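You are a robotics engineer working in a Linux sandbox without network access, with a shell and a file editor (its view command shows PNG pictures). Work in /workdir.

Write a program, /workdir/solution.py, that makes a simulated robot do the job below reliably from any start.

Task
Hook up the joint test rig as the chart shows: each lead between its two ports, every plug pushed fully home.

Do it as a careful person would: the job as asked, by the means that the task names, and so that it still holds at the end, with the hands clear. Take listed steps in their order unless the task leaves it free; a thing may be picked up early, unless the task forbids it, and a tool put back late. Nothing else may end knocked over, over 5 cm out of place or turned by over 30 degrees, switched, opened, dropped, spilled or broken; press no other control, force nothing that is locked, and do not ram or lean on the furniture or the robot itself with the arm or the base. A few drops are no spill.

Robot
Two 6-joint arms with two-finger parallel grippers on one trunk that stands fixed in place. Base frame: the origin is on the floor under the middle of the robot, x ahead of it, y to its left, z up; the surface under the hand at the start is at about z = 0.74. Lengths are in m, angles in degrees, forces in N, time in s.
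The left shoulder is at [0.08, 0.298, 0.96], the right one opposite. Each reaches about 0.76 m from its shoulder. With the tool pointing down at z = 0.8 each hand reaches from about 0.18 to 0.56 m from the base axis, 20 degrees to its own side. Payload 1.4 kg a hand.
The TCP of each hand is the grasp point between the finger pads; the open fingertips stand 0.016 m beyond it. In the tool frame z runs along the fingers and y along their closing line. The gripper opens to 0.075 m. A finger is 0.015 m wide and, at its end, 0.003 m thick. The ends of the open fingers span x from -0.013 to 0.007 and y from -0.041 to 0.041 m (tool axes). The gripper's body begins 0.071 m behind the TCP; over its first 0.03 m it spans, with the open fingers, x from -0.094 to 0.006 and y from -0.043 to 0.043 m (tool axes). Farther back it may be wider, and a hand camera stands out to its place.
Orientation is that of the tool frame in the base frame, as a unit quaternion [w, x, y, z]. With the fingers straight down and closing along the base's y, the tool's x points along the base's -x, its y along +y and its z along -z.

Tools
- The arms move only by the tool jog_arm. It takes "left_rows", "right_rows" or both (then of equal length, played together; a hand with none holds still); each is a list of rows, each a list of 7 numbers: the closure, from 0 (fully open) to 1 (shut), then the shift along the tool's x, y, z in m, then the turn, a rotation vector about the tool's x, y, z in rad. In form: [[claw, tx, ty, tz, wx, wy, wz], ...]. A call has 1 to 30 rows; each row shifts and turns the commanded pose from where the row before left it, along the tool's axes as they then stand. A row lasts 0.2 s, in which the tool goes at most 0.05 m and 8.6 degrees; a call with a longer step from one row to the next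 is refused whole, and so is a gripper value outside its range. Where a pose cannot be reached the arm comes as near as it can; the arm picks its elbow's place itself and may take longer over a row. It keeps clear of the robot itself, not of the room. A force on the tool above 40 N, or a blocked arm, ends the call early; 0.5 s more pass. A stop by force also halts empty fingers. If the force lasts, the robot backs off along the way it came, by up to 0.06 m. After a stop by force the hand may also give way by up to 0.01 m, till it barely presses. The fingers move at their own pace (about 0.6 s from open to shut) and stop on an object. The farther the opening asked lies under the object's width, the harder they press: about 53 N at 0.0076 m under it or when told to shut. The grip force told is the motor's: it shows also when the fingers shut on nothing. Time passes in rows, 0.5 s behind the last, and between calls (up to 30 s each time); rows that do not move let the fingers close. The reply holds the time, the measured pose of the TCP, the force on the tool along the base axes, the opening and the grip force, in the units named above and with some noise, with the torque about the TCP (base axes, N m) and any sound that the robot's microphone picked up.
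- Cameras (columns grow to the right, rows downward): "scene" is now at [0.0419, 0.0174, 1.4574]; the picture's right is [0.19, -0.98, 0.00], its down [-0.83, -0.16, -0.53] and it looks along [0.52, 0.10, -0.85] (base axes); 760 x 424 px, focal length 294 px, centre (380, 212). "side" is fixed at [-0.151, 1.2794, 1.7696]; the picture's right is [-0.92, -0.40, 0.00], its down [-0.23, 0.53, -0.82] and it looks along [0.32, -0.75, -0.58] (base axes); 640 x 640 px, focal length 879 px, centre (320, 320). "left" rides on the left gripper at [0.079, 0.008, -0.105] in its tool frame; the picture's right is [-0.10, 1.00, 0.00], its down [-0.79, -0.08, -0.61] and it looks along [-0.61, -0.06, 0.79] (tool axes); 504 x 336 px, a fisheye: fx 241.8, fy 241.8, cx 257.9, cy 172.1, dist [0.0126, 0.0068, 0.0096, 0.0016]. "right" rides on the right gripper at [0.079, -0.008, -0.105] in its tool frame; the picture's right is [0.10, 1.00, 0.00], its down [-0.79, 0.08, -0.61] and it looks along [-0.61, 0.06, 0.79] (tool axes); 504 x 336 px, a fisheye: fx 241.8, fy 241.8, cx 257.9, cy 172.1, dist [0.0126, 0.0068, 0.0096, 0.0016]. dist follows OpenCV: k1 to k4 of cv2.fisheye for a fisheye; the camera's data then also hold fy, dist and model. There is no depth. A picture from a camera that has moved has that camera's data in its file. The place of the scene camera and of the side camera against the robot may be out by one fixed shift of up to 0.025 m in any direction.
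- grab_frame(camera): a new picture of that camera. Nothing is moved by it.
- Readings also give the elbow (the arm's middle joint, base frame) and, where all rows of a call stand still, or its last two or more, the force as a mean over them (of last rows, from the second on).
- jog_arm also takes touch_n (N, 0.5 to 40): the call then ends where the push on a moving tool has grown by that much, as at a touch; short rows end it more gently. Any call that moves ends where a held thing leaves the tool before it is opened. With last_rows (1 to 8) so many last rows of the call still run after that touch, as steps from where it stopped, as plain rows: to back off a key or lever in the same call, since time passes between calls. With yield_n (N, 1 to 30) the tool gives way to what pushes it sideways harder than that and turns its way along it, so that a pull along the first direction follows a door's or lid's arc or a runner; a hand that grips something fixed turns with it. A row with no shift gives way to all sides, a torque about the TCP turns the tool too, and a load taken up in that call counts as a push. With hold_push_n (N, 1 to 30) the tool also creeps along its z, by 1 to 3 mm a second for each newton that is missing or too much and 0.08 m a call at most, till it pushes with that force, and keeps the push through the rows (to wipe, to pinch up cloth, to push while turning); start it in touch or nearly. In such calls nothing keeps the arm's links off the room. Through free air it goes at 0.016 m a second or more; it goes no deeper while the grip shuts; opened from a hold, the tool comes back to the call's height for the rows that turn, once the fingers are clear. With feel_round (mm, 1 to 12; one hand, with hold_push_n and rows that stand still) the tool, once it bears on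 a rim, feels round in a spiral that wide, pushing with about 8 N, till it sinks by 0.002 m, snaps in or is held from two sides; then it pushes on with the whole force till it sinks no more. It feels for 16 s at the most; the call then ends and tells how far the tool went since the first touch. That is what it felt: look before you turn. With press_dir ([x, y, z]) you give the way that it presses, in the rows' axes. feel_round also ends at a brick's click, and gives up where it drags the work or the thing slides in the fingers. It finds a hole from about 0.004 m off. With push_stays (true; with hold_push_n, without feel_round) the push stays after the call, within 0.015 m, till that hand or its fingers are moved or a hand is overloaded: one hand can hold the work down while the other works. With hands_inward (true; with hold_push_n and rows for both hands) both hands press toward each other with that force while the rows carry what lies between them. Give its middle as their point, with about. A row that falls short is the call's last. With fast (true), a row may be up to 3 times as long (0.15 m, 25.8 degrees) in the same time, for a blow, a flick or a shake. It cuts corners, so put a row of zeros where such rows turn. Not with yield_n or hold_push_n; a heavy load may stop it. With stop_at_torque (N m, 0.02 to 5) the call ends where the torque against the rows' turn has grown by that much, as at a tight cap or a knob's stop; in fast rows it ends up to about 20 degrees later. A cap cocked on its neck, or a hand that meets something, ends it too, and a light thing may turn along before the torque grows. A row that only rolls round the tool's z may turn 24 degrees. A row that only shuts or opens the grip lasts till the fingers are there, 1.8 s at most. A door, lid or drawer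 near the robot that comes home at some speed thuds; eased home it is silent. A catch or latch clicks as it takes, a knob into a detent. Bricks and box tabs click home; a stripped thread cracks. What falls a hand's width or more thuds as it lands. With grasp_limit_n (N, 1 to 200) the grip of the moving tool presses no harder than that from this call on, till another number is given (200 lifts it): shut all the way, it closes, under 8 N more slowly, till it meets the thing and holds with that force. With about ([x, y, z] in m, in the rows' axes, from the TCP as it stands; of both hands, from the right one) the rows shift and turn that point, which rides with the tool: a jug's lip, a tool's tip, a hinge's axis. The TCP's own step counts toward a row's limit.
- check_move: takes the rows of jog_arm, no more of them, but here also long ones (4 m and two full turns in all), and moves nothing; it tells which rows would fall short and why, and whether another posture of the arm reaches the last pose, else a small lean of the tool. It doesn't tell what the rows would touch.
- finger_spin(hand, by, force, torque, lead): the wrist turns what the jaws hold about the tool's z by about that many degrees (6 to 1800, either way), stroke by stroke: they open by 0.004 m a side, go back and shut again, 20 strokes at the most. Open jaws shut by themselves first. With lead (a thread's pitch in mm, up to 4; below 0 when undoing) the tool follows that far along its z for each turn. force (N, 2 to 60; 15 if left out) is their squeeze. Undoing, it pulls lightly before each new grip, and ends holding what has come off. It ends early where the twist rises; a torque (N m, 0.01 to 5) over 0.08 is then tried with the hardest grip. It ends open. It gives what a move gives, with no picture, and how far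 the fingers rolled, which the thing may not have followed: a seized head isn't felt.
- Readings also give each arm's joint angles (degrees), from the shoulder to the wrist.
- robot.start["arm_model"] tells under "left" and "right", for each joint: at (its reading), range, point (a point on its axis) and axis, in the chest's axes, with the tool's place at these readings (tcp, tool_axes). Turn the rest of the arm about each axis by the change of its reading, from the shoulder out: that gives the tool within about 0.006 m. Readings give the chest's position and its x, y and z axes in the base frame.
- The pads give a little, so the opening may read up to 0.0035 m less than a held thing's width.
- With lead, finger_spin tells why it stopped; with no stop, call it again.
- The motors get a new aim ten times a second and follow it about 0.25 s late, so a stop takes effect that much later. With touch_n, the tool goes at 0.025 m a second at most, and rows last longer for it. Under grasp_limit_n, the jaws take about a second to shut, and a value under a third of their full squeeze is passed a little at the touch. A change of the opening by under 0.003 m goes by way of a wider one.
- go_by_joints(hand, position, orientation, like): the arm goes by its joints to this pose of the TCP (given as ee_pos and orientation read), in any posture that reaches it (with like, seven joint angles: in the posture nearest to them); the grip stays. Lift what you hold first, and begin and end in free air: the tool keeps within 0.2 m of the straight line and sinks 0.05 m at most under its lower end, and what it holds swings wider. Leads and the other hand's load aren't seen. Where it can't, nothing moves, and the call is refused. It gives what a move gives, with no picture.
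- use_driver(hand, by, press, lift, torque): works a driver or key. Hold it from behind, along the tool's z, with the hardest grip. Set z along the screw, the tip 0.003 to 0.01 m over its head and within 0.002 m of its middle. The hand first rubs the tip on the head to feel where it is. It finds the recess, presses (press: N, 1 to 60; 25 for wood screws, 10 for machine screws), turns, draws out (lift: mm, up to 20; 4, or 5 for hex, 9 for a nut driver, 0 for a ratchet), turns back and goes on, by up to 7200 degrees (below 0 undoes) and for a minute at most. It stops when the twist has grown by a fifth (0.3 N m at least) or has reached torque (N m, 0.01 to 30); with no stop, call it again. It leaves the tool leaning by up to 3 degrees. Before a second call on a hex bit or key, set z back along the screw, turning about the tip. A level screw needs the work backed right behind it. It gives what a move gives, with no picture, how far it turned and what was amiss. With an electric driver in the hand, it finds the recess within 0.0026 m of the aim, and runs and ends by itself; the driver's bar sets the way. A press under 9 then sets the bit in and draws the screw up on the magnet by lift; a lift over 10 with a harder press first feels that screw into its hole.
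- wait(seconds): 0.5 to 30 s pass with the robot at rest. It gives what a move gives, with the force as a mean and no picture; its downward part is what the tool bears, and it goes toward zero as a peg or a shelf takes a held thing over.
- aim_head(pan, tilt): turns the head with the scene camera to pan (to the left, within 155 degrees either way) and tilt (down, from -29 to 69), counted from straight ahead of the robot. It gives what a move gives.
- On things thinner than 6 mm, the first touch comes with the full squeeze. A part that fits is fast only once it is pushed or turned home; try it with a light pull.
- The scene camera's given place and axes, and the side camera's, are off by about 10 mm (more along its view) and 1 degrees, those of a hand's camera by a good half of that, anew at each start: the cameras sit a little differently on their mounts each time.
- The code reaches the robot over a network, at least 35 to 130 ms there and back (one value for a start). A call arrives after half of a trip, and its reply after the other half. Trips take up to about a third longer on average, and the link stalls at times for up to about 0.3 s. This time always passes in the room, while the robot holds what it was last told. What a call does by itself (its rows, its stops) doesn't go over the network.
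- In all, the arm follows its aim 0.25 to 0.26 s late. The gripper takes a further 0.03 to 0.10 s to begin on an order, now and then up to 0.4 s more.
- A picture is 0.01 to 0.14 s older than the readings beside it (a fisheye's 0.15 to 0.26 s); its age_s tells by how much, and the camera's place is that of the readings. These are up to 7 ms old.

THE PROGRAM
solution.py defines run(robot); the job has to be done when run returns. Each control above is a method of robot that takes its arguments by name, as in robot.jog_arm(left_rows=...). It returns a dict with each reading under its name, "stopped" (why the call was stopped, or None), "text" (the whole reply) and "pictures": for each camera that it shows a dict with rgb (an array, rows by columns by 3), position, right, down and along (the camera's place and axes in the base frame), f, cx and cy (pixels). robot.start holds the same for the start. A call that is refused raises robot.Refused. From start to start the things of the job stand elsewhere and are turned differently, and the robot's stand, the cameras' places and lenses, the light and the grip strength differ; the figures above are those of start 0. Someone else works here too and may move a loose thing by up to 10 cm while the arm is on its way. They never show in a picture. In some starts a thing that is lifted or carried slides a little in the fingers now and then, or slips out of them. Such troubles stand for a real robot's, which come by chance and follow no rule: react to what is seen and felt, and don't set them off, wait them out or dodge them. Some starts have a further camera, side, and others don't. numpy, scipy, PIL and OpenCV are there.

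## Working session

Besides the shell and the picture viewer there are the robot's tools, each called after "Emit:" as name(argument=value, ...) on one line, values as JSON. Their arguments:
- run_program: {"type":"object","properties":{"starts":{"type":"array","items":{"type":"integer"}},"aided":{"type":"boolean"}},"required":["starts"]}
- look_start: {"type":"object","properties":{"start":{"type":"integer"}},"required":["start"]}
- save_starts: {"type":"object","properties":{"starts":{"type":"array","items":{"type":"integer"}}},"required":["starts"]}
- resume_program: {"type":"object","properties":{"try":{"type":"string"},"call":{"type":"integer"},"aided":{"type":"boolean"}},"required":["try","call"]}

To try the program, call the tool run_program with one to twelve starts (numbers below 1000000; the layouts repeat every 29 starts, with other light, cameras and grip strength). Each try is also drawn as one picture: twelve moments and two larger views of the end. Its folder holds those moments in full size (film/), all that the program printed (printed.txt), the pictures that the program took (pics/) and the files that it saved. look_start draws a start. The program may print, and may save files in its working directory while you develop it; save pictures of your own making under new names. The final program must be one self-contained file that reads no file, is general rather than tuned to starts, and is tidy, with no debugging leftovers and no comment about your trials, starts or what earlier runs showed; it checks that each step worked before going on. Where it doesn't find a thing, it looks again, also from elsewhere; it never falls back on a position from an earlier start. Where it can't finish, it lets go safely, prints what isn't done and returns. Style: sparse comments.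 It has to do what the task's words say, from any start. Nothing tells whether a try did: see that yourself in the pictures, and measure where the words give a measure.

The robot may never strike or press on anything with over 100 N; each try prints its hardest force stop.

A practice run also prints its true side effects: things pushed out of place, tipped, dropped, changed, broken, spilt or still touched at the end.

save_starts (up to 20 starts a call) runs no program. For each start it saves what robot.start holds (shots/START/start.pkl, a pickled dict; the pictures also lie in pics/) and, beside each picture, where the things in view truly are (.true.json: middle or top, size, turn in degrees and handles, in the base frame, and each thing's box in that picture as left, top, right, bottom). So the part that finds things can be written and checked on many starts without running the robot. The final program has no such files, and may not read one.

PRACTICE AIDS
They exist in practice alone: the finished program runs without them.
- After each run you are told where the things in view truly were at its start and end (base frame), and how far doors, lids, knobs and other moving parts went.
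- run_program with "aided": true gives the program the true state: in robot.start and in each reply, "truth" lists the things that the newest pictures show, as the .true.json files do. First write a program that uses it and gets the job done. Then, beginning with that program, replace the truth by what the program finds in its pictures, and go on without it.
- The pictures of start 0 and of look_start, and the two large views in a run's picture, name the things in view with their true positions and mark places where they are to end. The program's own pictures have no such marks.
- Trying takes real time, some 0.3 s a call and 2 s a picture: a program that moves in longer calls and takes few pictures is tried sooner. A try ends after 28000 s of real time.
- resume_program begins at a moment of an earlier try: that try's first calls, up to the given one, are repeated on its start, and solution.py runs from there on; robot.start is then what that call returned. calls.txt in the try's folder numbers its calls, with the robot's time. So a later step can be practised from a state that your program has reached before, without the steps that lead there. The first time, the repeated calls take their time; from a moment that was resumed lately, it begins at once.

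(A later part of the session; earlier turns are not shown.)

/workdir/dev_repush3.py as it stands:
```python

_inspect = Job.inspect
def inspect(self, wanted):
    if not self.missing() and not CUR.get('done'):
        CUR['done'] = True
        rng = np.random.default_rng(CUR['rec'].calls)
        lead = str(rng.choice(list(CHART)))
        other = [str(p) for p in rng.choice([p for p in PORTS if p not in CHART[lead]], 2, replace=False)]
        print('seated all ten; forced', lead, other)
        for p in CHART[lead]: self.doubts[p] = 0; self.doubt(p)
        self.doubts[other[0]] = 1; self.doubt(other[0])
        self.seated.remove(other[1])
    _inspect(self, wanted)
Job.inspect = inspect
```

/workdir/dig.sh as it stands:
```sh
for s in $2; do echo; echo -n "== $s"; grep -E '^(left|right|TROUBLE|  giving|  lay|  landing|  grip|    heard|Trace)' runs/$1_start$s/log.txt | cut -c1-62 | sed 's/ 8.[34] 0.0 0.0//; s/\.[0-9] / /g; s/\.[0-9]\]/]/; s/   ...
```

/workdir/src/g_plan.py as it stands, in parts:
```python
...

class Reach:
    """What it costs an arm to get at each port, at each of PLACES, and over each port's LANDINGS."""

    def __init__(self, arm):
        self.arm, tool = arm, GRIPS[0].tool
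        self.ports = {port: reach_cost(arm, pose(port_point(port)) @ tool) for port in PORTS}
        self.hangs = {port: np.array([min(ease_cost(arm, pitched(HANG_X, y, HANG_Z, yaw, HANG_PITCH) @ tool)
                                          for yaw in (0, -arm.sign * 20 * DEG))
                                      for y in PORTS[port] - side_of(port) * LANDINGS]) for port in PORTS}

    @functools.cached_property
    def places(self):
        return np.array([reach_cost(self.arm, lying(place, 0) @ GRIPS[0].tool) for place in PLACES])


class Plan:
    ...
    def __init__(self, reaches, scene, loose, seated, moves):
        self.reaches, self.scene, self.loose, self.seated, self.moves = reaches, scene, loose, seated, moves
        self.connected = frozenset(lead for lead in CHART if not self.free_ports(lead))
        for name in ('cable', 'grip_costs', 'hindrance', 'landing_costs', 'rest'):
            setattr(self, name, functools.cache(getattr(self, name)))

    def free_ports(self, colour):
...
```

```bash
cd /workdir; ls runs | tail -14; ls runs/027_start91 2>/dev/null; df -h . | tail -1; free -g | head -2; sh dig.sh 027 "85 66"; grep inspect runs/027_start66/log.txt | tail -10
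```

```text
026_start62
026_start80
027_start138
027_start65
027_start66
027_start68
027_start69
027_start76
027_start78
027_start83
027_start85
027_start88
027_start89
027_start91
log.txt
pics
printed.txt
solution.py
/dev/vda        252G  7.2G   74G   9% /
               total        used        free      shared  buff/cache   available
Mem:               3           0           3           0           0           3

== 85
left grey BRAKE [-53 291 -26] | grip 0 0 [0. 0. 0. 0.] | landing 0.04 0.11 |
left grey X3 [-124 34 -41] |
left orange X1 [-126 76 -30] | landing 0 0.11 |
left orange MOTOR [-126 222 34] | grip 0 0.84 [0. 0.01 0.01 0.02] |
left green ENCODER [-91 -119 -34] | grip 0 0.94 [0. 0. 0. 0.] | landing 1 0.14 |
left green X2 [-137 78 -41] | grip 1 1.02 [0. 0.01 0. 0.01] |
right blue SUPPLY [-32 -20 64] | grip 0 0 [0. 0. 0. 0.] | landing 0 0.11 |
right blue X5 [-134 -149 26] | grip 0 0 [0. 0. 0. 0.] |
right yellow X4 [-31 -186 0] | landing 0.77 0.14 |
right yellow STOP [-128 -209 -49] |
right yellow X4 [0 -44 35 0 0 0] | grip 1 1.18 [0. 0.07 0.03 0.07] |
right yellow STOP [0 -180 35 0 0 0] | grip 1 4.14 [0.03 1. 1. 1. ] |
right blue X5 [0 -88 35 0 0 0] | grip 0 0 [0. 0. 0. 0.] | heard: pop |
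left grey X3 [0 0 35 0 0 0] | grip 0 0.95 [0. 0. 0. 0.] |

== 66
left orange MOTOR [-51 169 -8] | grip 0 0.81 [0. 0. 0.01 0.01] | landing 0 0.11 |
left orange X1 [-141 36 -68] | grip 1 1 [0. 0.03 0.04 0.06] |
left grey BRAKE [-94 251 30] | grip 5 2.07 [0.42 1. 0. 0. ] | landing 0 0.11 |
left grey X3 [-126 39 -45] | grip 0 0 [0. 0. 0. 0.] |
right blue SUPPLY [-46 -112 0] | grip 0 0 [0. 0. 0. 0.] | landing 0 0.11 |
right blue X5 [-149 -187 19] | grip 7 2.63 [0. 0.99 0.05 0. ] | lay down at [-84 -160 0] |
right blue X5 [-85 -138 34] | grip 0 0 [0. 0. 0. 0.] |
left green ENCODER [-118 -22 4] | grip 0 0 [0. 0. 0. 0.] | landing 0.69 0.13 |
left green X2 [-155 77 -49] | grip 0 0.95 [0. 0.01 0. 0.01] |
right yellow STOP [-61 -312 -19] | landing 0 0.11 |
right yellow X4 [-127 -43 41] | grip 0 2.14 [0.18 0.15 0.15 0.18] |
left orange X1 [0 88 35 0 0 0] | grip 0 0.81 [0. 0. 0.01 0.01] |
left orange MOTOR [0 265 35 0 0 0] | grip 0 3 [0. 1. 1. 1.] |
left green X2 [0 44 35 0 0 0] | grip 0 0.85 [0.01 0. 0. 0.01] | heard: pop |
left grey X3 [0 0 35 0 0 0] | grip 0 0 [0. 0. 0. 0.] |
  inspect MOTOR True 0.3 0.91
  inspect ENCODER True 0.4 0.9
  inspect BRAKE True -0.5 0.53
  inspect X1 True 0.6 0.81
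  inspect X2 True -0.3 0.88
  inspect X3 True -0.4 0.87
  inspect STOP True -0.3 0.68
  inspect SUPPLY True -0.1 0.93
  inspect X4 True 0.1 0.71
  inspect X5 True -0.0 0.91
```

View /workdir/runs/027_start66/film.png

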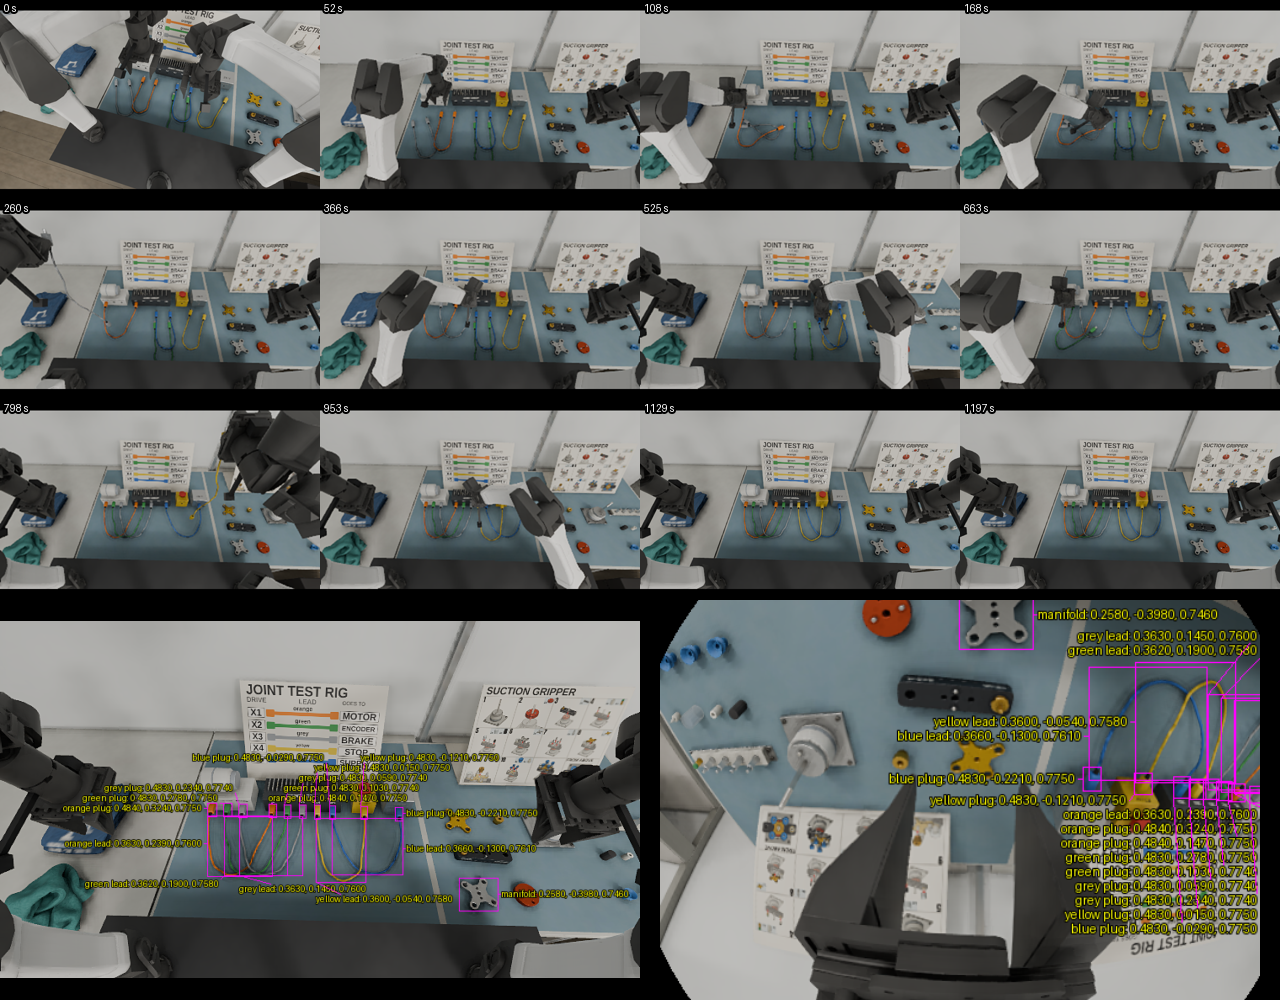

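```bash
cd /workdir && for s in 91 138 83 65 68 69 76 78 88 89 85 66; do d=runs/027_start$s; echo "$s: $(wc -l < $d/log.txt) lines; pics $(ls $d/pics | wc -l); first $(stat -c %y $d/solution.py | cut -c12-19) last $(stat -c %y $d/log.txt | cut -c12-19) | $(grep -E '^  [0-9]+ c' $d/log.txt | tail -1 | cut -c1-60) | $(cat $d/printed.txt | tail -2 | cut -c1-100)"; done; ls -la runs/022_start31 runs/02*_start30; for d in runs/026_start*; do echo "$d $(stat -c %y $d/solution.py | cut -c12-19) $(stat -c %y $d/log.txt | cut -c12-19)"; done
```

```text
91: 231 lines; pics 226; first 03:49:47 last 04:57:42 |   117 c436 t856 sight s0.70 body 0.62 relief 1.00 plug [0.7  | seated all ten; forced blue ['ENCODER', 'X2']
138: 195 lines; pics 178; first 03:49:48 last 04:57:46 |   93 c340 t723 survey s0.00 loose  scores  | 
83: 231 lines; pics 224; first 03:49:47 last 04:57:42 |   114 c435 t822 sight s0.81 body 0.88 relief 1.00 plug [-169 | 
65: 222 lines; pics 222; first 03:50:47 last 04:57:42 |   111 c427 t816 sight s0.78 body 0.92 relief 1.00 plug [-128 | 
68: 194 lines; pics 192; first 03:50:12 last 04:08:46 |   95 c347 t734 held s0.84 held [0.2 -0.3 -1.7 0.2 -1.7 0.3]  | 
69: 232 lines; pics 222; first 03:49:47 last 04:57:42 |   113 c421 t810 sight s0.68 body 0.92 relief 1.00 plug [0.2  | seated all ten; forced orange ['BRAKE', 'STOP']
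76: 194 lines; pics 186; first 03:50:45 last 04:57:43 |   92 c356 t714 sight s0.73 body 1.00 relief 0.00 plug [-119. | 
78: 184 lines; pics 178; first 03:50:49 last 04:57:43 |   89 c329 t685 sight s0.70 body 0.91 relief 1.00 plug [-165. | 
88: 210 lines; pics 204; first 03:50:07 last 04:57:42 |   105 c389 t816 held s0.78 held [0.2 -0.0 -0.1 -0.0 0.2 -0.1 | 
89: 205 lines; pics 204; first 03:50:42 last 04:57:42 |   101 c397 t774 held s0.74 held [0.2 -0.2 0.4 0.1 0.3 -0.1]  | 
85: 352 lines; pics 304; first 03:50:13 last 05:00:36 |   173 c575 t1150 survey s0.00 loose  scores  | seated all ten; forced yellow ['X5', 'X3']
All ten plugs are home.
66: 362 lines; pics 316; first 03:50:15 last 05:02:04 |   178 c602 t1197 survey s0.00 loose  scores  | seated all ten; forced orange ['X2', 'X3']
All ten plugs are home.
runs/022_start30:
total 152
drwxr-xr-x   4 agent agent  4096 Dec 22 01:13 .
drwxr-xr-x 112 agent agent  4096 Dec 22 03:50 ..
drwxr-xr-x   2 agent agent 20480 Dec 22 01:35 .link
-rw-r--r--   1 agent agent 13024 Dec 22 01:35 log.txt
drwxr-xr-x   2 agent agent 12288 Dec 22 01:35 pics
-rw-r--r--   1 agent agent     0 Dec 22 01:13 printed.txt
-rw-r--r--   1 agent agent 97958 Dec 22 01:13 solution.py

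runs/022_start31:
total 160
drwxr-xr-x   4 agent agent  4096 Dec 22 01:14 .
drwxr-xr-x 112 agent agent  4096 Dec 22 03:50 ..
drwxr-xr-x   2 agent agent 24576 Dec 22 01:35 .link
-rw-r--r--   1 agent agent 13721 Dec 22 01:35 log.txt
drwxr-xr-x   2 agent agent 12288 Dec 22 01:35 pics
-rw-r--r--   1 agent agent     0 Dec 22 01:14 printed.txt
-rw-r--r--   1 agent agent 97958 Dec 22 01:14 solution.py
runs/026_start109 03:05:06 03:28:33
runs/026_start49 03:05:57 03:29:59
runs/026_start50 03:05:05 03:31:23
runs/026_start52 03:06:00 03:27:18
runs/026_start53 03:06:30 03:27:26
runs/026_start54 03:06:39 03:40:03
runs/026_start56 03:05:05 03:31:10
runs/026_start57 03:06:00 03:24:20
runs/026_start62 03:05:51 03:32:40
runs/026_start80 03:05:05 03:28:05
```

```bash
cd /workdir && python - <<'EOF'
s=open('src/g_plan.py').read()
a="""        for name in ('cable', 'grip_costs', 'hindrance', 'landing_costs', 'rest'):
            setattr(self, name, functools.cache(getattr(self, name)))
"""
assert a in s
s=s.replace(a,"        self.memo = {}\n")
for n in ('cable', 'grip_costs', 'hindrance', 'landing_costs', 'rest'):
    assert s.count(f"    def {n}(self")==1
    s=s.replace(f"    def {n}(self",f"    @memoized\n    def {n}(self")
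s=s.replace("class Reach:",'''def memoized(method):
    def lookup(self, *arguments):
        if (method, arguments) not in self.memo:
            self.memo[method, arguments] = method(self, *arguments)
        return self.memo[method, arguments]
    return lookup


class Reach:''')
open('src/g_plan.py','w').write(s)
EOF
sh dig.sh 027 "91 138 83 65 68 69 76 78 88 89" | grep -E '^==|TROUBLE|giving|heard|lay down' | cut -c1-170; sh mk.sh dev_repush3.py
cat > mon.sh <<'EOF'
while true; do echo "$(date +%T) avail $(free -m | awk '/Mem/{print $7}') top $(ps -eo rss,comm --sort=-rss | awk 'NR>1&&NR<5{printf "%d ", $1/1024}')"; sleep 60; done
EOF
nohup sh mon.sh > mon.txt 2>&1 &
sleep 1; cat mon.txt
```

```text
== 91
== 138
left orange X1 [-102 149 -15] | grip 4 2.62 [0. 0.28 0.95 0.06] |TROUBLE the fingers shut to 0 mm |
right grey BRAKE [-97 82 83] | grip 0 0 [0. 0. 0. 0.] | lay down at [-84 40 0] |
right green X2 [-49 -162 30] | grip 0 0 [0.02 0.01 0. 0.03] | lay down at [-109 40 0] |
== 83
left orange MOTOR [-106 221 30] | grip 4 1 [0. 0.01 0.77 0. ] |TROUBLE the fingers shut to 3 mm |
== 65
== 68
left grey BRAKE [-141 216 82] |TROUBLE the plug lies otherwise |
right grey BRAKE [-143 218 9 -0 1 89] | grip 6 2.18 [0. 0. 0. 0.] | lay down at [-85 50 8 0 6 0] |
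left green ENCODER [-90 -84 4] | landing 0.65 0.13 | heard: thud | giving up: stopped in row 15 (left hand): the held thing lef |
== 69
== 76
left orange MOTOR [-111 219 30] | grip 0 0 [0. 0. 0. 0.] | giving up: the plug sits askew in the fingers | lay down at [-84 280 0] |
== 78
left grey BRAKE [-9 229 7] | grip 6 1 [0. 0. 0.51 0. ] |TROUBLE stopped in row 3 (left hand): the force on the tool pa |
left grey BRAKE [-9 229 9 -0 -1 10] | grip 18 5 [0. 0. 0. 0.] | lay down at [-84 180 0] |
left blue SUPPLY [-48 -51 -34] | grip 0 0.98 [0. 0.12 0. 0.12] | lay down at [-164 -220 0] |
== 88
left grey BRAKE [-155 276 -7] |TROUBLE the plug is not where it was |
== 89
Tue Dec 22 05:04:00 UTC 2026
05:04:00 avail 3607 top 13 13 4 
```

Emit:
run_program(starts=[91,138,83,65,68,69,76,78,88,89])

```text
start 91: the program ran to its end; ended at 1270 s after 602 calls; force stops 0; side effects: none; picture: runs/028_start91/film.png
truly, at the start (base frame, m): orange lead middle [0.355, 0.091, 0.744]; orange plug middle [0.483, 0.118, 0.748], turned -98.0 degrees; orange plug middle [0.48, 0.038, 0.748], turned -98.0 degrees; green lead middle [0.29, -0.117, 0.744]; green plug middle [0.407, -0.052, 0.748], turned -78.0 degrees; green plug middle [0.42, -0.131, 0.748], turned -80.0 degrees; grey lead middle [0.329, 0.252, 0.746]; grey plug middle [0.44, 0.296, 0.75], turned 121.0 degrees; grey plug middle [0.437, 0.194, 0.749], turned 55.0 degrees; yellow lead middle [0.277, -0.215, 0.745]; yellow plug middle [0.409, -0.191, 0.749], turned -96.0 degrees; yellow plug middle [0.396, -0.268, 0.748], turned -97.0 degrees; blue lead middle [0.379, -0.168, 0.745]; blue plug middle [0.467, -0.064, 0.748], turned -68.0 degrees; blue plug middle [0.497, -0.138, 0.748], turned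 -68.0 degrees; teal t-shirt middle [0.244, 0.553, 0.773]
truly, at the end (base frame, m): orange lead middle [0.413, 0.135, 0.761]; orange plug middle [0.534, 0.224, 0.775], turned -90.0 degrees; orange plug middle [0.534, 0.047, 0.775], turned -90.0 degrees; green lead middle [0.413, 0.089, 0.757]; green plug middle [0.533, 0.178, 0.774], turned -89.0 degrees; green plug middle [0.533, 0.003, 0.775], turned -91.0 degrees; grey lead middle [0.413, 0.047, 0.764]; grey plug middle [0.533, -0.041, 0.775], turned 90.0 degrees; grey plug middle [0.533, 0.134, 0.775], turned 90.0 degrees; yellow lead middle [0.41, -0.154, 0.757]; yellow plug middle [0.533, -0.085, 0.775], turned -90.0 degrees; yellow plug middle [0.533, -0.221, 0.775], turned -91.0 degrees; blue lead middle [0.417, -0.237, 0.756]; blue plug middle [0.533, -0.129, 0.775], turned -89.0 degrees; blue plug middle [0.533, -0.321, 0.774], turned -90.0 degrees; teal t-shirt middle [0.244, 0.553, 0.773]
seated all ten; forced orange ['SUPPLY', 'X3']
All ten plugs are home.

start 138: the program ran to its end; ended at 3117 s after 1536 calls; force stops 0; side effects: none; picture: runs/028_start138/film.png
truly, at the start (base frame, m): orange lead middle [0.317, 0.157, 0.745]; orange plug middle [0.448, 0.182, 0.748], turned -96.0 degrees; orange plug middle [0.438, 0.101, 0.748], turned -99.0 degrees; green lead middle [0.356, -0.185, 0.745]; green plug middle [0.449, -0.095, 0.748], turned -63.0 degrees; green plug middle [0.486, -0.155, 0.748], turned -62.0 degrees; grey lead middle [0.337, 0.242, 0.745]; grey plug middle [0.443, 0.322, 0.748], turned -70.0 degrees; grey plug middle [0.47, 0.247, 0.749], turned -72.0 degrees; yellow lead middle [0.321, -0.234, 0.744]; yellow plug middle [0.453, -0.205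, 0.749], turned -97.0 degrees; yellow plug middle [0.438, -0.304, 0.748], turned -101.0 degrees; blue lead middle [0.341, 0.02, 0.744]; blue plug middle [0.472, 0.041, 0.748], turned -99.0 degrees; blue plug middle [0.46, -0.038, 0.748], turned -99.0 degrees; manifold middle [0.308, -0.448, 0.746], turned -80.0 degrees
truly, at the end (base frame, m): orange lead middle [0.413, 0.186, 0.756]; orange plug middle [0.534, 0.274, 0.774], turned -90.0 degrees; orange plug middle [0.534, 0.097, 0.775], turned -91.0 degrees; green lead middle [0.442, 0.152, 0.767]; green plug middle [0.463, 0.24, 0.75], turned -141.0 degrees; green plug middle [0.531, 0.054, 0.776], turned -94.0 degrees; grey lead middle [0.437, 0.093, 0.769]; grey plug middle [0.533, 0.184, 0.775], turned 91.0 degrees; grey plug middle [0.533, 0.009, 0.775], turned 89.0 degrees; yellow lead middle [0.415, -0.08, 0.761]; yellow plug middle [0.533, -0.171, 0.775], turned 89.0 degrees; yellow plug middle [0.533, -0.036, 0.775], turned 91.0 degrees; blue lead middle [0.415, -0.174, 0.757]; blue plug middle [0.533, -0.079, 0.774], turned -90.0 degrees; blue plug middle [0.533, -0.271, 0.774], turned -90.0 degrees; manifold middle [0.308, -0.448, 0.746], turned -80.0 degrees
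Not done: green lead at ENCODER

start 83: the program ran to its end; ended at 1127 s after 583 calls; force stops 0; side effects: none; picture: runs/028_start83/film.png
truly, at the start (base frame, m): orange lead middle [0.373, 0.223, 0.746]; orange plug middle [0.507, 0.211, 0.749], turned -110.0 degrees; orange plug middle [0.474, 0.139, 0.748], turned -112.0 degrees; green lead middle [0.353, -0.079, 0.744]; green plug middle [0.474, -0.025, 0.748], turned -83.0 degrees; green plug middle [0.483, -0.105, 0.748], turned -83.0 degrees; grey lead middle [0.367, 0.268, 0.744]; grey plug middle [0.46, 0.365, 0.748], turned -61.0 degrees; grey plug middle [0.495, 0.291, 0.748], turned -62.0 degrees; yellow lead middle [0.362, -0.254, 0.744]; yellow plug middle [0.458, -0.162, 0.748], turned -64.0 degrees; yellow plug middle [0.493, -0.234, 0.748], turned -64.0 degrees; blue lead middle [0.361, 0.024, 0.744]; blue plug middle [0.468, 0.102, 0.748], turned -73.0 degrees; blue plug middle [0.494, 0.029, 0.748], turned -70.0 degrees; manifold middle [0.308, -0.398, 0.746], turned -80.0 degrees
truly, at the end (base frame, m): orange lead middle [0.413, 0.237, 0.757]; orange plug middle [0.534, 0.324, 0.775], turned -90.0 degrees; orange plug middle [0.534, 0.147, 0.775], turned -90.0 degrees; green lead middle [0.413, 0.192, 0.757]; green plug middle [0.533, 0.279, 0.774], turned -90.0 degrees; green plug middle [0.533, 0.103, 0.775], turned -91.0 degrees; grey lead middle [0.42, 0.155, 0.775]; grey plug middle [0.533, 0.059, 0.775], turned -90.0 degrees; grey plug middle [0.533, 0.234, 0.775], turned 3.0 degrees; yellow lead middle [0.41, -0.053, 0.757]; yellow plug middle [0.533, 0.015, 0.775], turned -90.0 degrees; yellow plug middle [0.533, -0.121, 0.775], turned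 -90.0 degrees; blue lead middle [0.415, -0.124, 0.757]; blue plug middle [0.533, -0.029, 0.775], turned -90.0 degrees; blue plug middle [0.533, -0.221, 0.774], turned -90.0 degrees; manifold middle [0.308, -0.398, 0.746], turned -80.0 degrees
seated all ten; forced orange ['SUPPLY', 'ENCODER']
All ten plugs are home.

start 65: the program ran to its end; ended at 1220 s after 608 calls; force stops 0; side effects: none; picture: runs/028_start65/film.png
truly, at the start (base frame, m): orange lead middle [0.291, 0.17, 0.744]; orange plug middle [0.424, 0.16, 0.748], turned -112.0 degrees; orange plug middle [0.394, 0.086, 0.748], turned -112.0 degrees; green lead middle [0.269, 0.031, 0.743]; green plug middle [0.397, -0.001, 0.748], turned -122.0 degrees; green plug middle [0.355, -0.069, 0.748], turned -122.0 degrees; grey lead middle [0.315, 0.33, 0.744]; grey plug middle [0.448, 0.329, 0.748], turned -108.0 degrees; grey plug middle [0.423, 0.253, 0.748], turned -108.0 degrees; yellow lead middle [0.353, -0.252, 0.744]; yellow plug middle [0.486, -0.249, 0.748], turned -106.0 degrees; yellow plug middle [0.463, -0.326, 0.748], turned -106.0 degrees; blue lead middle [0.366, -0.102, 0.747]; blue plug middle [0.487, -0.057, 0.748], turned -86.0 degrees; blue plug middle [0.493, -0.137, 0.748], turned -86.0 degrees; manifold middle [0.308, -0.448, 0.746], turned -80.0 degrees
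truly, at the end (base frame, m): orange lead middle [0.413, 0.185, 0.757]; orange plug middle [0.534, 0.274, 0.775], turned -90.0 degrees; orange plug middle [0.534, 0.097, 0.775], turned -90.0 degrees; green lead middle [0.413, 0.141, 0.757]; green plug middle [0.533, 0.228, 0.774], turned -89.0 degrees; green plug middle [0.533, 0.053, 0.775], turned -90.0 degrees; grey lead middle [0.413, 0.097, 0.758]; grey plug middle [0.533, 0.184, 0.775], turned -90.0 degrees; grey plug middle [0.533, 0.009, 0.774], turned -90.0 degrees; yellow lead middle [0.41, -0.104, 0.757]; yellow plug middle [0.533, -0.035, 0.775], turned -90.0 degrees; yellow plug middle [0.533, -0.171, 0.775], turned -90.0 degrees; blue lead middle [0.415, -0.172, 0.758]; blue plug middle [0.533, -0.079, 0.775], turned -90.0 degrees; blue plug middle [0.533, -0.271, 0.775], turned -91.0 degrees; manifold middle [0.308, -0.448, 0.746], turned -80.0 degrees
seated all ten; forced orange ['X3', 'X2']
All ten plugs are home.

start 68: the program ran to its end; ended at 1343 s after 660 calls; force stops 0; side effects: none; picture: runs/028_start68/film.png
truly, at the start (base frame, m): orange lead middle [0.312, 0.109, 0.745]; orange plug middle [0.446, 0.102, 0.749], turned -109.0 degrees; orange plug middle [0.417, 0.027, 0.748], turned -111.0 degrees; green lead middle [0.322, -0.126, 0.745]; green plug middle [0.444, -0.075, 0.748], turned -85.0 degrees; green plug middle [0.452, -0.155, 0.748], turned -85.0 degrees; grey lead middle [0.315, 0.203, 0.745]; grey plug middle [0.398, 0.307, 0.748], turned -56.0 degrees; grey plug middle [0.441, 0.241, 0.748], turned -56.0 degrees; yellow lead middle [0.34, -0.234, 0.744]; yellow plug middle [0.468, -0.2, 0.748], turned -93.0 degrees; yellow plug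 middle [0.464, -0.28, 0.748], turned -93.0 degrees; blue lead middle [0.361, -0.086, 0.744]; blue plug middle [0.483, -0.035, 0.748], turned -85.0 degrees; blue plug middle [0.49, -0.115, 0.748], turned -85.0 degrees; manifold middle [0.308, -0.448, 0.746], turned -80.0 degrees
truly, at the end (base frame, m): orange lead middle [0.412, 0.183, 0.76]; orange plug middle [0.533, 0.273, 0.775], turned -89.0 degrees; orange plug middle [0.533, 0.097, 0.775], turned -91.0 degrees; green lead middle [0.413, 0.142, 0.759]; green plug middle [0.533, 0.229, 0.775], turned -90.0 degrees; green plug middle [0.533, 0.053, 0.775], turned -90.0 degrees; grey lead middle [0.412, 0.094, 0.756]; grey plug middle [0.532, 0.184, 0.774], turned -90.0 degrees; grey plug middle [0.533, 0.009, 0.775], turned -90.0 degrees; yellow lead middle [0.41, -0.104, 0.757]; yellow plug middle [0.533, -0.035, 0.775], turned -90.0 degrees; yellow plug middle [0.533, -0.171, 0.775], turned -90.0 degrees; blue lead middle [0.415, -0.173, 0.756]; blue plug middle [0.533, -0.079, 0.775], turned -90.0 degrees; blue plug middle [0.533, -0.271, 0.775], turned -90.0 degrees; manifold middle [0.308, -0.448, 0.746], turned -80.0 degrees
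seated all ten; forced green ['BRAKE', 'X5']
All ten plugs are home.

start 69: the program ran to its end; ended at 1154 s after 594 calls; force stops 0; side effects: none; picture: runs/028_start69/film.png
truly, at the start (base frame, m): orange lead middle [0.305, 0.184, 0.744]; orange plug middle [0.438, 0.179, 0.748], turned -110.0 degrees; orange plug middle [0.41, 0.103, 0.748], turned -110.0 degrees; green lead middle [0.281, -0.04, 0.745]; green plug middle [0.405, 0.005, 0.748], turned -88.0 degrees; green plug middle [0.409, -0.075, 0.749], turned -89.0 degrees; grey lead middle [0.349, 0.292, 0.744]; grey plug middle [0.481, 0.302, 0.748], turned -103.0 degrees; grey plug middle [0.463, 0.225, 0.748], turned -103.0 degrees; yellow lead middle [0.36, -0.284, 0.744]; yellow plug middle [0.462, -0.199, 0.748], turned -68.0 degrees; yellow plug middle [0.492, -0.273, 0.748], turned -68.0 degrees; blue lead middle [0.369, -0.056, 0.744]; blue plug middle [0.491, -0.002, 0.748], turned -84.0 degrees; blue plug middle [0.499, -0.082, 0.748], turned -84.0 degrees; manifold middle [0.308, -0.448, 0.746], turned -80.0 degrees
truly, at the end (base frame, m): orange lead middle [0.413, 0.186, 0.756]; orange plug middle [0.534, 0.274, 0.775], turned -90.0 degrees; orange plug middle [0.534, 0.097, 0.774], turned -90.0 degrees; green lead middle [0.413, 0.14, 0.757]; green plug middle [0.533, 0.229, 0.775], turned -90.0 degrees; green plug middle [0.533, 0.053, 0.775], turned -90.0 degrees; grey lead middle [0.413, 0.098, 0.758]; grey plug middle [0.533, 0.184, 0.775], turned -90.0 degrees; grey plug middle [0.533, 0.009, 0.774], turned -90.0 degrees; yellow lead middle [0.41, -0.102, 0.757]; yellow plug middle [0.533, -0.035, 0.775], turned -90.0 degrees; yellow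 plug middle [0.533, -0.171, 0.775], turned -91.0 degrees; blue lead middle [0.415, -0.174, 0.758]; blue plug middle [0.533, -0.079, 0.774], turned -90.0 degrees; blue plug middle [0.533, -0.271, 0.775], turned -90.0 degrees; manifold middle [0.308, -0.448, 0.746], turned -80.0 degrees
seated all ten; forced green ['X5', 'X4']
All ten plugs are home.

start 76: the program ran to its end; ended at 1286 s after 588 calls; force stops 0; side effects: none; picture: runs/028_start76/film.png
truly, at the start (base frame, m): orange lead middle [0.261, 0.072, 0.743]; orange plug middle [0.391, 0.099, 0.748], turned -96.0 degrees; orange plug middle [0.383, 0.02, 0.748], turned -96.0 degrees; green lead middle [0.374, -0.111, 0.744]; green plug middle [0.5, -0.07, 0.748], turned -89.0 degrees; green plug middle [0.501, -0.15, 0.748], turned -89.0 degrees; grey lead middle [0.337, 0.216, 0.744]; grey plug middle [0.469, 0.232, 0.748], turned -101.0 degrees; grey plug middle [0.454, 0.153, 0.748], turned -101.0 degrees; yellow lead middle [0.357, -0.274, 0.744]; yellow plug middle [0.473, -0.209, 0.748], turned -78.0 degrees; yellow plug middle [0.489, -0.287, 0.748], turned -78.0 degrees; blue lead middle [0.36, 0.066, 0.746]; blue plug middle [0.492, 0.066, 0.748], turned -110.0 degrees; blue plug middle [0.464, -0.008, 0.748], turned -110.0 degrees; manifold middle [0.308, -0.448, 0.746], turned -80.0 degrees
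truly, at the end (base frame, m): orange lead middle [0.413, 0.185, 0.757]; orange plug middle [0.534, 0.274, 0.775], turned -90.0 degrees; orange plug middle [0.534, 0.097, 0.775], turned -90.0 degrees; green lead middle [0.412, 0.141, 0.759]; green plug middle [0.533, 0.229, 0.775], turned -90.0 degrees; green plug middle [0.533, 0.053, 0.775], turned -90.0 degrees; grey lead middle [0.413, 0.096, 0.757]; grey plug middle [0.533, 0.184, 0.775], turned -90.0 degrees; grey plug middle [0.533, 0.009, 0.775], turned -90.0 degrees; yellow lead middle [0.357, -0.274, 0.744]; yellow plug middle [0.473, -0.209, 0.748], turned -78.0 degrees; yellow plug middle [0.489, -0.287, 0.748], turned -78.0 degrees; blue lead middle [0.417, -0.178, 0.756]; blue plug middle [0.533, -0.079, 0.775], turned -90.0 degrees; blue plug middle [0.533, -0.271, 0.774], turned -90.0 degrees; manifold middle [0.308, -0.448, 0.746], turned -80.0 degrees
Not done: yellow lead at X4, yellow lead at STOP

start 78: the program ran to its end; ended at 1642 s after 806 calls; force stops 0; side effects: none; picture: runs/028_start78/film.png
truly, at the start (base frame, m): orange lead middle [0.333, 0.184, 0.747]; orange plug middle [0.469, 0.182, 0.749], turned -110.0 degrees; orange plug middle [0.44, 0.109, 0.748], turned -104.0 degrees; green lead middle [0.291, 0.004, 0.745]; green plug middle [0.419, 0.041, 0.748], turned -91.0 degrees; green plug middle [0.416, -0.046, 0.749], turned -95.0 degrees; grey lead middle [0.366, 0.209, 0.745]; grey plug middle [0.455, 0.309, 0.748], turned -57.0 degrees; grey plug middle [0.494, 0.239, 0.748], turned -58.0 degrees; yellow lead middle [0.367, -0.024, 0.744]; yellow plug middle [0.499, -0.028, 0.748], turned -110.0 degrees; yellow plug middle [0.472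, -0.103, 0.748], turned -107.0 degrees; blue lead middle [0.363, 0.111, 0.745]; blue plug middle [0.485, 0.146, 0.749], turned -94.0 degrees; blue plug middle [0.492, 0.068, 0.748], turned -92.0 degrees; manifold middle [0.308, -0.348, 0.746], turned -80.0 degrees
truly, at the end (base frame, m): orange lead middle [0.413, 0.285, 0.756]; orange plug middle [0.534, 0.374, 0.775], turned -89.0 degrees; orange plug middle [0.533, 0.197, 0.775], turned -90.0 degrees; green lead middle [0.413, 0.24, 0.759]; green plug middle [0.533, 0.329, 0.775], turned -90.0 degrees; green plug middle [0.533, 0.153, 0.775], turned -90.0 degrees; grey lead middle [0.413, 0.196, 0.757]; grey plug middle [0.533, 0.284, 0.775], turned -89.0 degrees; grey plug middle [0.533, 0.109, 0.775], turned -90.0 degrees; yellow lead middle [0.41, -0.001, 0.758]; yellow plug middle [0.533, 0.065, 0.775], turned -90.0 degrees; yellow plug middle [0.533, -0.071, 0.775], turned -90.0 degrees; blue lead middle [0.442, -0.082, 0.761]; blue plug middle [0.533, -0.171, 0.775], turned -92.0 degrees; blue plug middle [0.533, 0.021, 0.775], turned -89.0 degrees; coupling middle [0.308, -0.468, 0.749], turned -70.0 degrees
seated all ten; forced green ['X5', 'STOP']
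All ten plugs are home.

start 88: the program ran to its end; ended at 1242 s after 600 calls; force stops 0; side effects: none; picture: runs/028_start88/film.png
truly, at the start (base frame, m): orange lead middle [0.295, 0.226, 0.745]; orange plug middle [0.423, 0.266, 0.748], turned -90.0 degrees; orange plug middle [0.422, 0.184, 0.749], turned -91.0 degrees; green lead middle [0.266, 0.011, 0.743]; green plug middle [0.362, 0.102, 0.748], turned -64.0 degrees; green plug middle [0.397, 0.03, 0.748], turned -64.0 degrees; grey lead middle [0.247, 0.369, 0.743]; grey plug middle [0.379, 0.384, 0.748], turned -101.0 degrees; grey plug middle [0.364, 0.306, 0.748], turned -101.0 degrees; yellow lead middle [0.31, -0.202, 0.744]; yellow plug middle [0.404, -0.108, 0.748], turned -63.0 degrees; yellow plug middle [0.441, -0.18, 0.748], turned -63.0 degrees; blue lead middle [0.369, 0.186, 0.744]; blue plug middle [0.5, 0.164, 0.748], turned -118.0 degrees; blue plug middle [0.463, 0.093, 0.748], turned -117.0 degrees; manifold middle [0.308, -0.348, 0.746], turned -80.0 degrees
truly, at the end (base frame, m): orange lead middle [0.413, 0.281, 0.757]; orange plug middle [0.534, 0.374, 0.774], turned -90.0 degrees; orange plug middle [0.534, 0.197, 0.775], turned -90.0 degrees; green lead middle [0.412, 0.242, 0.759]; green plug middle [0.533, 0.328, 0.775], turned -88.0 degrees; green plug middle [0.533, 0.153, 0.775], turned -90.0 degrees; grey lead middle [0.413, 0.197, 0.757]; grey plug middle [0.533, 0.284, 0.775], turned -90.0 degrees; grey plug middle [0.533, 0.109, 0.775], turned -90.0 degrees; yellow lead middle [0.41, 0.0, 0.757]; yellow plug middle [0.533, 0.065, 0.775], turned -90.0 degrees; yellow plug middle [0.533, -0.071, 0.775], turned -90.0 degrees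; blue lead middle [0.415, -0.075, 0.758]; blue plug middle [0.533, 0.021, 0.775], turned -90.0 degrees; blue plug middle [0.533, -0.171, 0.775], turned -90.0 degrees; coupling middle [0.308, -0.468, 0.749], turned -70.0 degrees
seated all ten; forced yellow ['MOTOR', 'X5']
All ten plugs are home.

start 89: the program ran to its end; ended at 1140 s after 589 calls; force stops 0; side effects: none; picture: runs/028_start89/film.png
truly, at the start (base frame, m): orange lead middle [0.307, 0.061, 0.744]; orange plug middle [0.425, 0.123, 0.748], turned -80.0 degrees; orange plug middle [0.439, 0.045, 0.748], turned -80.0 degrees; green lead middle [0.283, -0.133, 0.745]; green plug middle [0.373, -0.035, 0.749], turned -62.0 degrees; green plug middle [0.422, -0.125, 0.748], turned -69.0 degrees; grey lead middle [0.362, 0.286, 0.744]; grey plug middle [0.488, 0.244, 0.748], turned -126.0 degrees; grey plug middle [0.441, 0.179, 0.748], turned -126.0 degrees; yellow lead middle [0.307, -0.247, 0.744]; yellow plug middle [0.439, -0.253, 0.748], turned -110.0 degrees; yellow plug middle [0.411, -0.328, 0.748], turned -110.0 degrees; blue lead middle [0.356, -0.045, 0.744]; blue plug middle [0.484, -0.006, 0.748], turned -91.0 degrees; blue plug middle [0.48, -0.085, 0.748], turned -86.0 degrees; teal t-shirt middle [0.244, 0.553, 0.773]
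truly, at the end (base frame, m): orange lead middle [0.413, 0.137, 0.756]; orange plug middle [0.534, 0.224, 0.775], turned -90.0 degrees; orange plug middle [0.534, 0.047, 0.775], turned -90.0 degrees; green lead middle [0.413, 0.092, 0.762]; green plug middle [0.533, 0.003, 0.775], turned 89.0 degrees; green plug middle [0.533, 0.179, 0.775], turned 91.0 degrees; grey lead middle [0.413, 0.046, 0.758]; grey plug middle [0.533, 0.134, 0.774], turned -90.0 degrees; grey plug middle [0.533, -0.041, 0.775], turned -90.0 degrees; yellow lead middle [0.41, -0.155, 0.757]; yellow plug middle [0.533, -0.085, 0.775], turned -90.0 degrees; yellow plug middle [0.533, -0.221, 0.775], turned -90.0 degrees; blue lead middle [0.415, -0.225, 0.759]; blue plug middle [0.533, -0.129, 0.775], turned -90.0 degrees; blue plug middle [0.533, -0.321, 0.775], turned -90.0 degrees; teal t-shirt middle [0.244, 0.553, 0.773]
seated all ten; forced blue ['BRAKE', 'X4']
All ten plugs are home.
```

```bash
cd /workdir && pkill -f mon.sh; awk 'NR%5==2' mon.txt; sh dig.sh 028 "76" | cut -c1-150 | head -40; sh dig.sh 028 "138" | cut -c1-230
```

```text
05:05:00 avail 3179 top 131 129 129 
05:10:02 avail 2501 top 162 162 162 
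05:15:03 avail 2381 top 170 167 167 
05:20:04 avail 2314 top 190 189 172 
05:25:05 avail 2243 top 200 190 189 
05:30:06 avail 2185 top 205 192 192 
05:35:07 avail 2985 top 202 200 189 
05:40:08 avail 3263 top 209 201 16 
05:45:08 avail 3435 top 212 15 15 
05:50:08 avail 3393 top 247 15 15 
05:55:08 avail 3388 top 244 15 14 
06:00:09 avail 3349 top 284 15 14 
06:05:09 avail 3360 top 280 15 14 

== 76
left orange X1 [-155 11 -8] | grip 7 1.75 [0. 0. 1. 0.] | landing 0 0.11 |
left orange MOTOR [-128 222 34] | grip 0 0 [0. 0. 0. 0.] |
left grey BRAKE [-64 223 -11] | grip 0 0 [0. 0. 0. 0.] | landing 0 0.11 |
left grey X3 [-139 31 -49] | grip 0 0.81 [0. 0.01 0. 0.01] |
left green ENCODER [-35 -80 0] | grip 3 1.34 [0. 0. 0. 0.] | landing 1.08 0.13 |
left green X2 [-145 68 -53] | grip 0 0 [0. 0. 0. 0.] |
right blue SUPPLY [-115 -42 -49] | grip 0 0.83 [0. 0.01 0. 0.01] | landing 0 0.11 |
right blue X5 [-137 -163 37] | grip 0 0.81 [0. 0. 0. 0.] |
right yellow STOP [-47 -299 11] | grip 2 3 [0.16 0 0.12 0.17] |TROUBLE the plug lies otherwise |
right yellow STOP [-47 -306 0] | grip 2 2.95 [0.13 0.11 0.12 0.14] |TROUBLE the plug lies otherwise |
right yellow STOP [-47 -306 0] | grip 2 2.87 [0.15 0.09 0.12 0.15] |TROUBLE the plug lies otherwise |
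right yellow STOP [-47 -306 0] | grip 2 2.86 [0.13 0.09 0.13 0.14] |TROUBLE the plug lies otherwise |
right yellow STOP [-47 -306 0] | grip 2 2.87 [0.12 0.11 0.12 0.14] |TROUBLE the plug lies otherwise |
right yellow STOP [-47 -306 0] | grip 2 2.96 [0.14 0.11 0.12 0.15] |TROUBLE the plug lies otherwise |
right yellow STOP [-47 -306 0] | grip 2 3.05 [0.15 0 0.14 0.16] |TROUBLE the plug lies otherwise |
right yellow STOP [-47 -306 0] | grip 2 2.97 [0.14 0.12 0.14 0.15] |TROUBLE the plug lies otherwise |
right yellow STOP [-47 -306 0] | grip 2 2.91 [0.13 0 0.12 0.14] |TROUBLE the plug lies otherwise |
right yellow STOP [-47 -306 0] | grip 2 2.96 [0.14 0.17 0.13 0.19] |TROUBLE the plug lies otherwise |
right yellow STOP [-47 -306 0] | grip 2 2.95 [0.15 0.09 0.13 0.16] |TROUBLE the plug lies otherwise |
right yellow STOP [-47 -306 0] | grip 2 3.05 [0.14 0 0.12 0.15] |TROUBLE the plug lies otherwise |
right yellow STOP [-47 -306 0] | grip 2 3.07 [0.16 0.12 0.16 0.18] |TROUBLE the plug lies otherwise |
right yellow STOP [-47 -306 0] | grip 2 2.91 [0.13 0 0.12 0.14] |TROUBLE the plug lies otherwise |
right yellow STOP [-47 -306 0] | grip 2 3.14 [0.15 0.16 0.14 0.19] |TROUBLE the plug lies otherwise |
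right yellow STOP [-47 -306 0] | grip 2 2.99 [0.14 0 0.12 0.15] |TROUBLE the plug lies otherwise |
right yellow STOP [-47 -306 0] | grip 2 2 [0.12 0 0.13 0.14] |TROUBLE the plug lies otherwise |
right yellow STOP [-47 -306 0] | grip 2 2.91 [0.15 0.09 0.12 0.16] |TROUBLE the plug lies otherwise |
right yellow STOP [-47 -306 0] | grip 2 2.98 [0.15 0 0.13 0.16] |TROUBLE the plug lies otherwise |
right yellow STOP [-47 -306 0] | grip 2 2.86 [0.13 0 0.14 0.14] |TROUBLE the plug lies otherwise |
right yellow STOP [-47 -306 0] | grip 2 2.98 [0.15 0 0.13 0.16] |TROUBLE the plug lies otherwise |
right yellow STOP [-47 -306 0] | grip 2 2.92 [0.14 0.09 0.12 0.15] |TROUBLE the plug lies otherwise |
right yellow STOP [-47 -306 0] | grip 2 2.81 [0.14 0.13 0.13 0.17] |TROUBLE the plug lies otherwise |
right yellow STOP [-47 -306 0] | grip 2 2.98 [0.15 0.11 0.11 0.15] |TROUBLE the plug lies otherwise |
right yellow STOP [-47 -306 0] | grip 2 3.09 [0.14 0.11 0.12 0.15] |TROUBLE the plug lies otherwise |
right yellow STOP [-47 -306 0] | grip 2 2.93 [0.14 0 0.13 0.15] |TROUBLE the plug lies otherwise |
right yellow STOP [-47 -306 0] | grip 2 2.95 [0.14 0 0.13 0.15] |TROUBLE the plug lies otherwise |
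right yellow STOP [-47 -306 0] | grip 2 2.91 [0.14 0 0.11 0.14] |TROUBLE the plug lies otherwise |
right yellow STOP [-47 -306 0] | grip 2 3.16 [0.16 0.12 0.14 0.18] |TROUBLE the plug lies otherwise |
right yellow STOP [-47 -306 0] | grip 2 2.94 [0.14 0.09 0.13 0.15] |TROUBLE the plug lies otherwise |

== 138
left orange MOTOR [-86 172 -8] | grip 0 0.81 [0. 0.01 0. 0.01] | landing 0 0.11 |
left orange X1 [-107 144 -23] | grip 1 1.32 [0. 0.18 0.03 0.18] |
left grey X3 [-82 269 64] | grip 4 1.31 [0. 0.57 0. 0. ] |TROUBLE the plug was lost from sight |
left grey BRAKE [-205 347 -19] |TROUBLE the plug is not where it was |
left grey BRAKE [-123 261 105] | grip 16 6 [1. 1. 1. 0.] | lay down at [-150 215 8 -0 0 90] |
left grey X3 [-110 251 71] | landing 2.05 0.15 |
right grey BRAKE [-173 141 86] | grip 1 3.46 [0. 1. 0. 1.] | lay down at [-164 90 8 0 0 0] |
right grey BRAKE [-179 108 83] | grip 0 0.81 [0. 0. 0. 0.] | lay down at [-164 60 0] |
right grey BRAKE [-188 85 101] | grip 0 0 [0. 0. 0. 0.] | lay down at [-134 50 0] |
right grey BRAKE [-164 79 116] | grip 0 0.81 [0. 0. 0. 0.] | lay down at [-164 90 0] |
left grey X3 [0 0 35 0 0 0] | grip 0 0 [0. 0. 0. 0.] | heard: pop | landing 1.71 0.15 |
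left grey BRAKE [-178 141 52] | grip 2 4 [0. 0.81 1. 1. ] |
right green X2 [-50 -161 30] | grip 0 0.88 [0.02 0. 0. 0.02] | lay down at [-164 -10 0] |
right yellow X4 [-126 -208 -75] | grip 7 2.31 [0.01 0.13 1. 0. ] | landing 0 0.11 |
left yellow STOP [-172 -154 -97] |TROUBLE a cable is caught between the fingers |
left yellow STOP [-171 -149 15 8 1 -94] | grip 4 3.21 [0.07 0.09 0.13 0.17] |TROUBLE a cable is caught between the fingers |
left yellow STOP [-171 -150 17 5 1 -97] | grip 3 4.71 [0.05 0.09 0.16 0.19] |TROUBLE a cable is caught between the fingers |
right yellow STOP [-172 -150 14 5 1 -97] | grip 17 6.62 [0. 0.12 0.12 0. ] | lay down at [-92 -143 -60] |
right yellow X4 [0 -44 35 0 0 0] | grip 1 1 [0. 0.11 0.08 0.12] | heard: pop | landing 0.19 0.08 |
left yellow STOP [-164 -144 -90] | lay down at [-164 -20 0] |
left yellow STOP [-168 -66 -71] | grip 0 2.28 [0 0.14 0.19 0 ] | lay down at [-164 40 0] |
left yellow STOP [-171 11 -64] | grip 7 2.29 [0.21 0.16 0.39 0. ] |TROUBLE the plug was lost from sight |
left yellow STOP [-193 27 -97] | grip 3 2.71 [0.19 0.16 0.15 0 ] |TROUBLE the plug lies otherwise |
right yellow STOP [0 -44 35 0 0 0] | heard: pop | landing 0.06 0.12 |
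right yellow X4 [-117 -49 116] |
left green X2 [-171 -127 -49] | grip 0 2 [0. 0. 1. 1.] |TROUBLE the fingers shut to 19 mm |
left green ENCODER [-131 -90 -15] | grip 0 0 [0. 0. 0. 0.] | landing 2.74 0.15 |
right green X2 [-183 81 -94] | grip 15 5 [0. 1. 0. 1.] |TROUBLE the plug was lost from sight |
left green X2 [-180 93 16 -2 -33 -90] | grip 17 6 [0. 1. 0. 0.] | lay down at [-125 155 8 -0 0 90] |
left green X2 [-143 143 -176] | grip 13 4.31 [0. 0. 0. 0.] | lay down at [-100 284 -90] |
left green X2 [-55 284 -45] |TROUBLE the plug is not where it was |
left green ENCODER [0 220 35 0 0 0] | grip 2 3.95 [0. 1. 1. 1.] | heard: pop | landing 2.68 0.14 |
left green X2 [-112 189 -127] | grip 15 4.31 [0. 0.01 0. 0.01] |TROUBLE the fingers shut to 19 mm |
left green X2 [-114 184 9 42 0 -131] | grip 17 5 [0. 0. 0. 0.] | lay down at [-125 124 -90] |
left green X2 [-122 144 -131] | grip 14 4.42 [0.02 0. 0.01 0.03] | lay down at [-100 284 -90] |
left green X2 [-100 284 -90] |TROUBLE the plug is not where it was |
left green X2 [0 220 35 0 0 0] | grip 3 4.29 [0. 1. 1. 1.] | heard: pop | landing 0.79 0.15 |
left green ENCODER [-112 23 -158] | grip 15 5 [0. 1. 0. 1.] |TROUBLE the fingers rest on something |
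left green ENCODER [-119 22 8 2 14 -160] | grip 7 2.55 [0. 0. 1. 0.] |TROUBLE the plug was lost from sight |
left green ENCODER [-92 31 16 -2 -16 20] | grip 17 14 [1. 1. 1. 1.] |TROUBLE the plug was lost from sight |
left green ENCODER [-69 26 -60] | grip 4 2.83 [1. 1. 1. 0.] |TROUBLE the fingers shut to 0 mm |
left green X2 [0 44 35 0 0 0] | grip 0 0.81 [0. 0.01 0. 0.01] | heard: pop | landing 0.86 0.15 |
left green ENCODER [-103 10 -146] | grip 16 7.43 [1. 1. 1. 0.01] |TROUBLE the plug lies otherwise |
left green ENCODER [-106 13 18 4 -37 -154] | grip 16 9.61 [1. 1. 1. 0.] |TROUBLE the plug was lost from sight |
left green ENCODER [-105 12 3 -7 22 -148] | grip 14 8.97 [0.08 0.99 0.79 1. ] |TROUBLE the fingers rest on something |
right green ENCODER [-107 13 5 7 6 -147] | grip 15 14.69 [1. 1. 1. 1.] |TROUBLE the fingers rest on something |
left green ENCODER [-103 21 16 -2 -50 -152] | grip 17 10.88 [1. 1. 1. 0] | lay down at [-100 205 8 0 2 -90] |
left green ENCODER [-121 246 139] | grip 13 4.34 [0. 0. 0.02 0.02] |TROUBLE the plug was lost from sight |
left green ENCODER [-124 239 13 -21 -9 153] |TROUBLE the plug is not where it was |
left green ENCODER [-124 239 13 -21 -9 153] | grip 16 7.48 [0. 0. 0.55 0.01] |TROUBLE the plug was lost from sight |
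right blue SUPPLY [-131 -183 -37] | grip 0 0.81 [0. 0. 0. 0.] | landing 0.51 0.07 |
right blue X5 [-100 -154 30] | grip 4 1.42 [0.01 1. 0. 0. ] |
left green ENCODER [-121 245 139] | grip 13 4.34 [0. 0. 0.03 0.03] | lay down at [-75 235 8 -0 0 90] |
left green ENCODER [-85 240 131] | grip 15 4.36 [0. 0.01 0.03 0.03] |TROUBLE the plug was lost from sight |
left green ENCODER [-83 234 12 3 -7 132] | grip 15 7.11 [0. 0. 0. 0.] |TROUBLE the plug was lost from sight |
left green ENCODER [-83 237 9 25 0 126] | grip 15 9 [0. 0. 0. 0.] |TROUBLE the plug was lost from sight |
```

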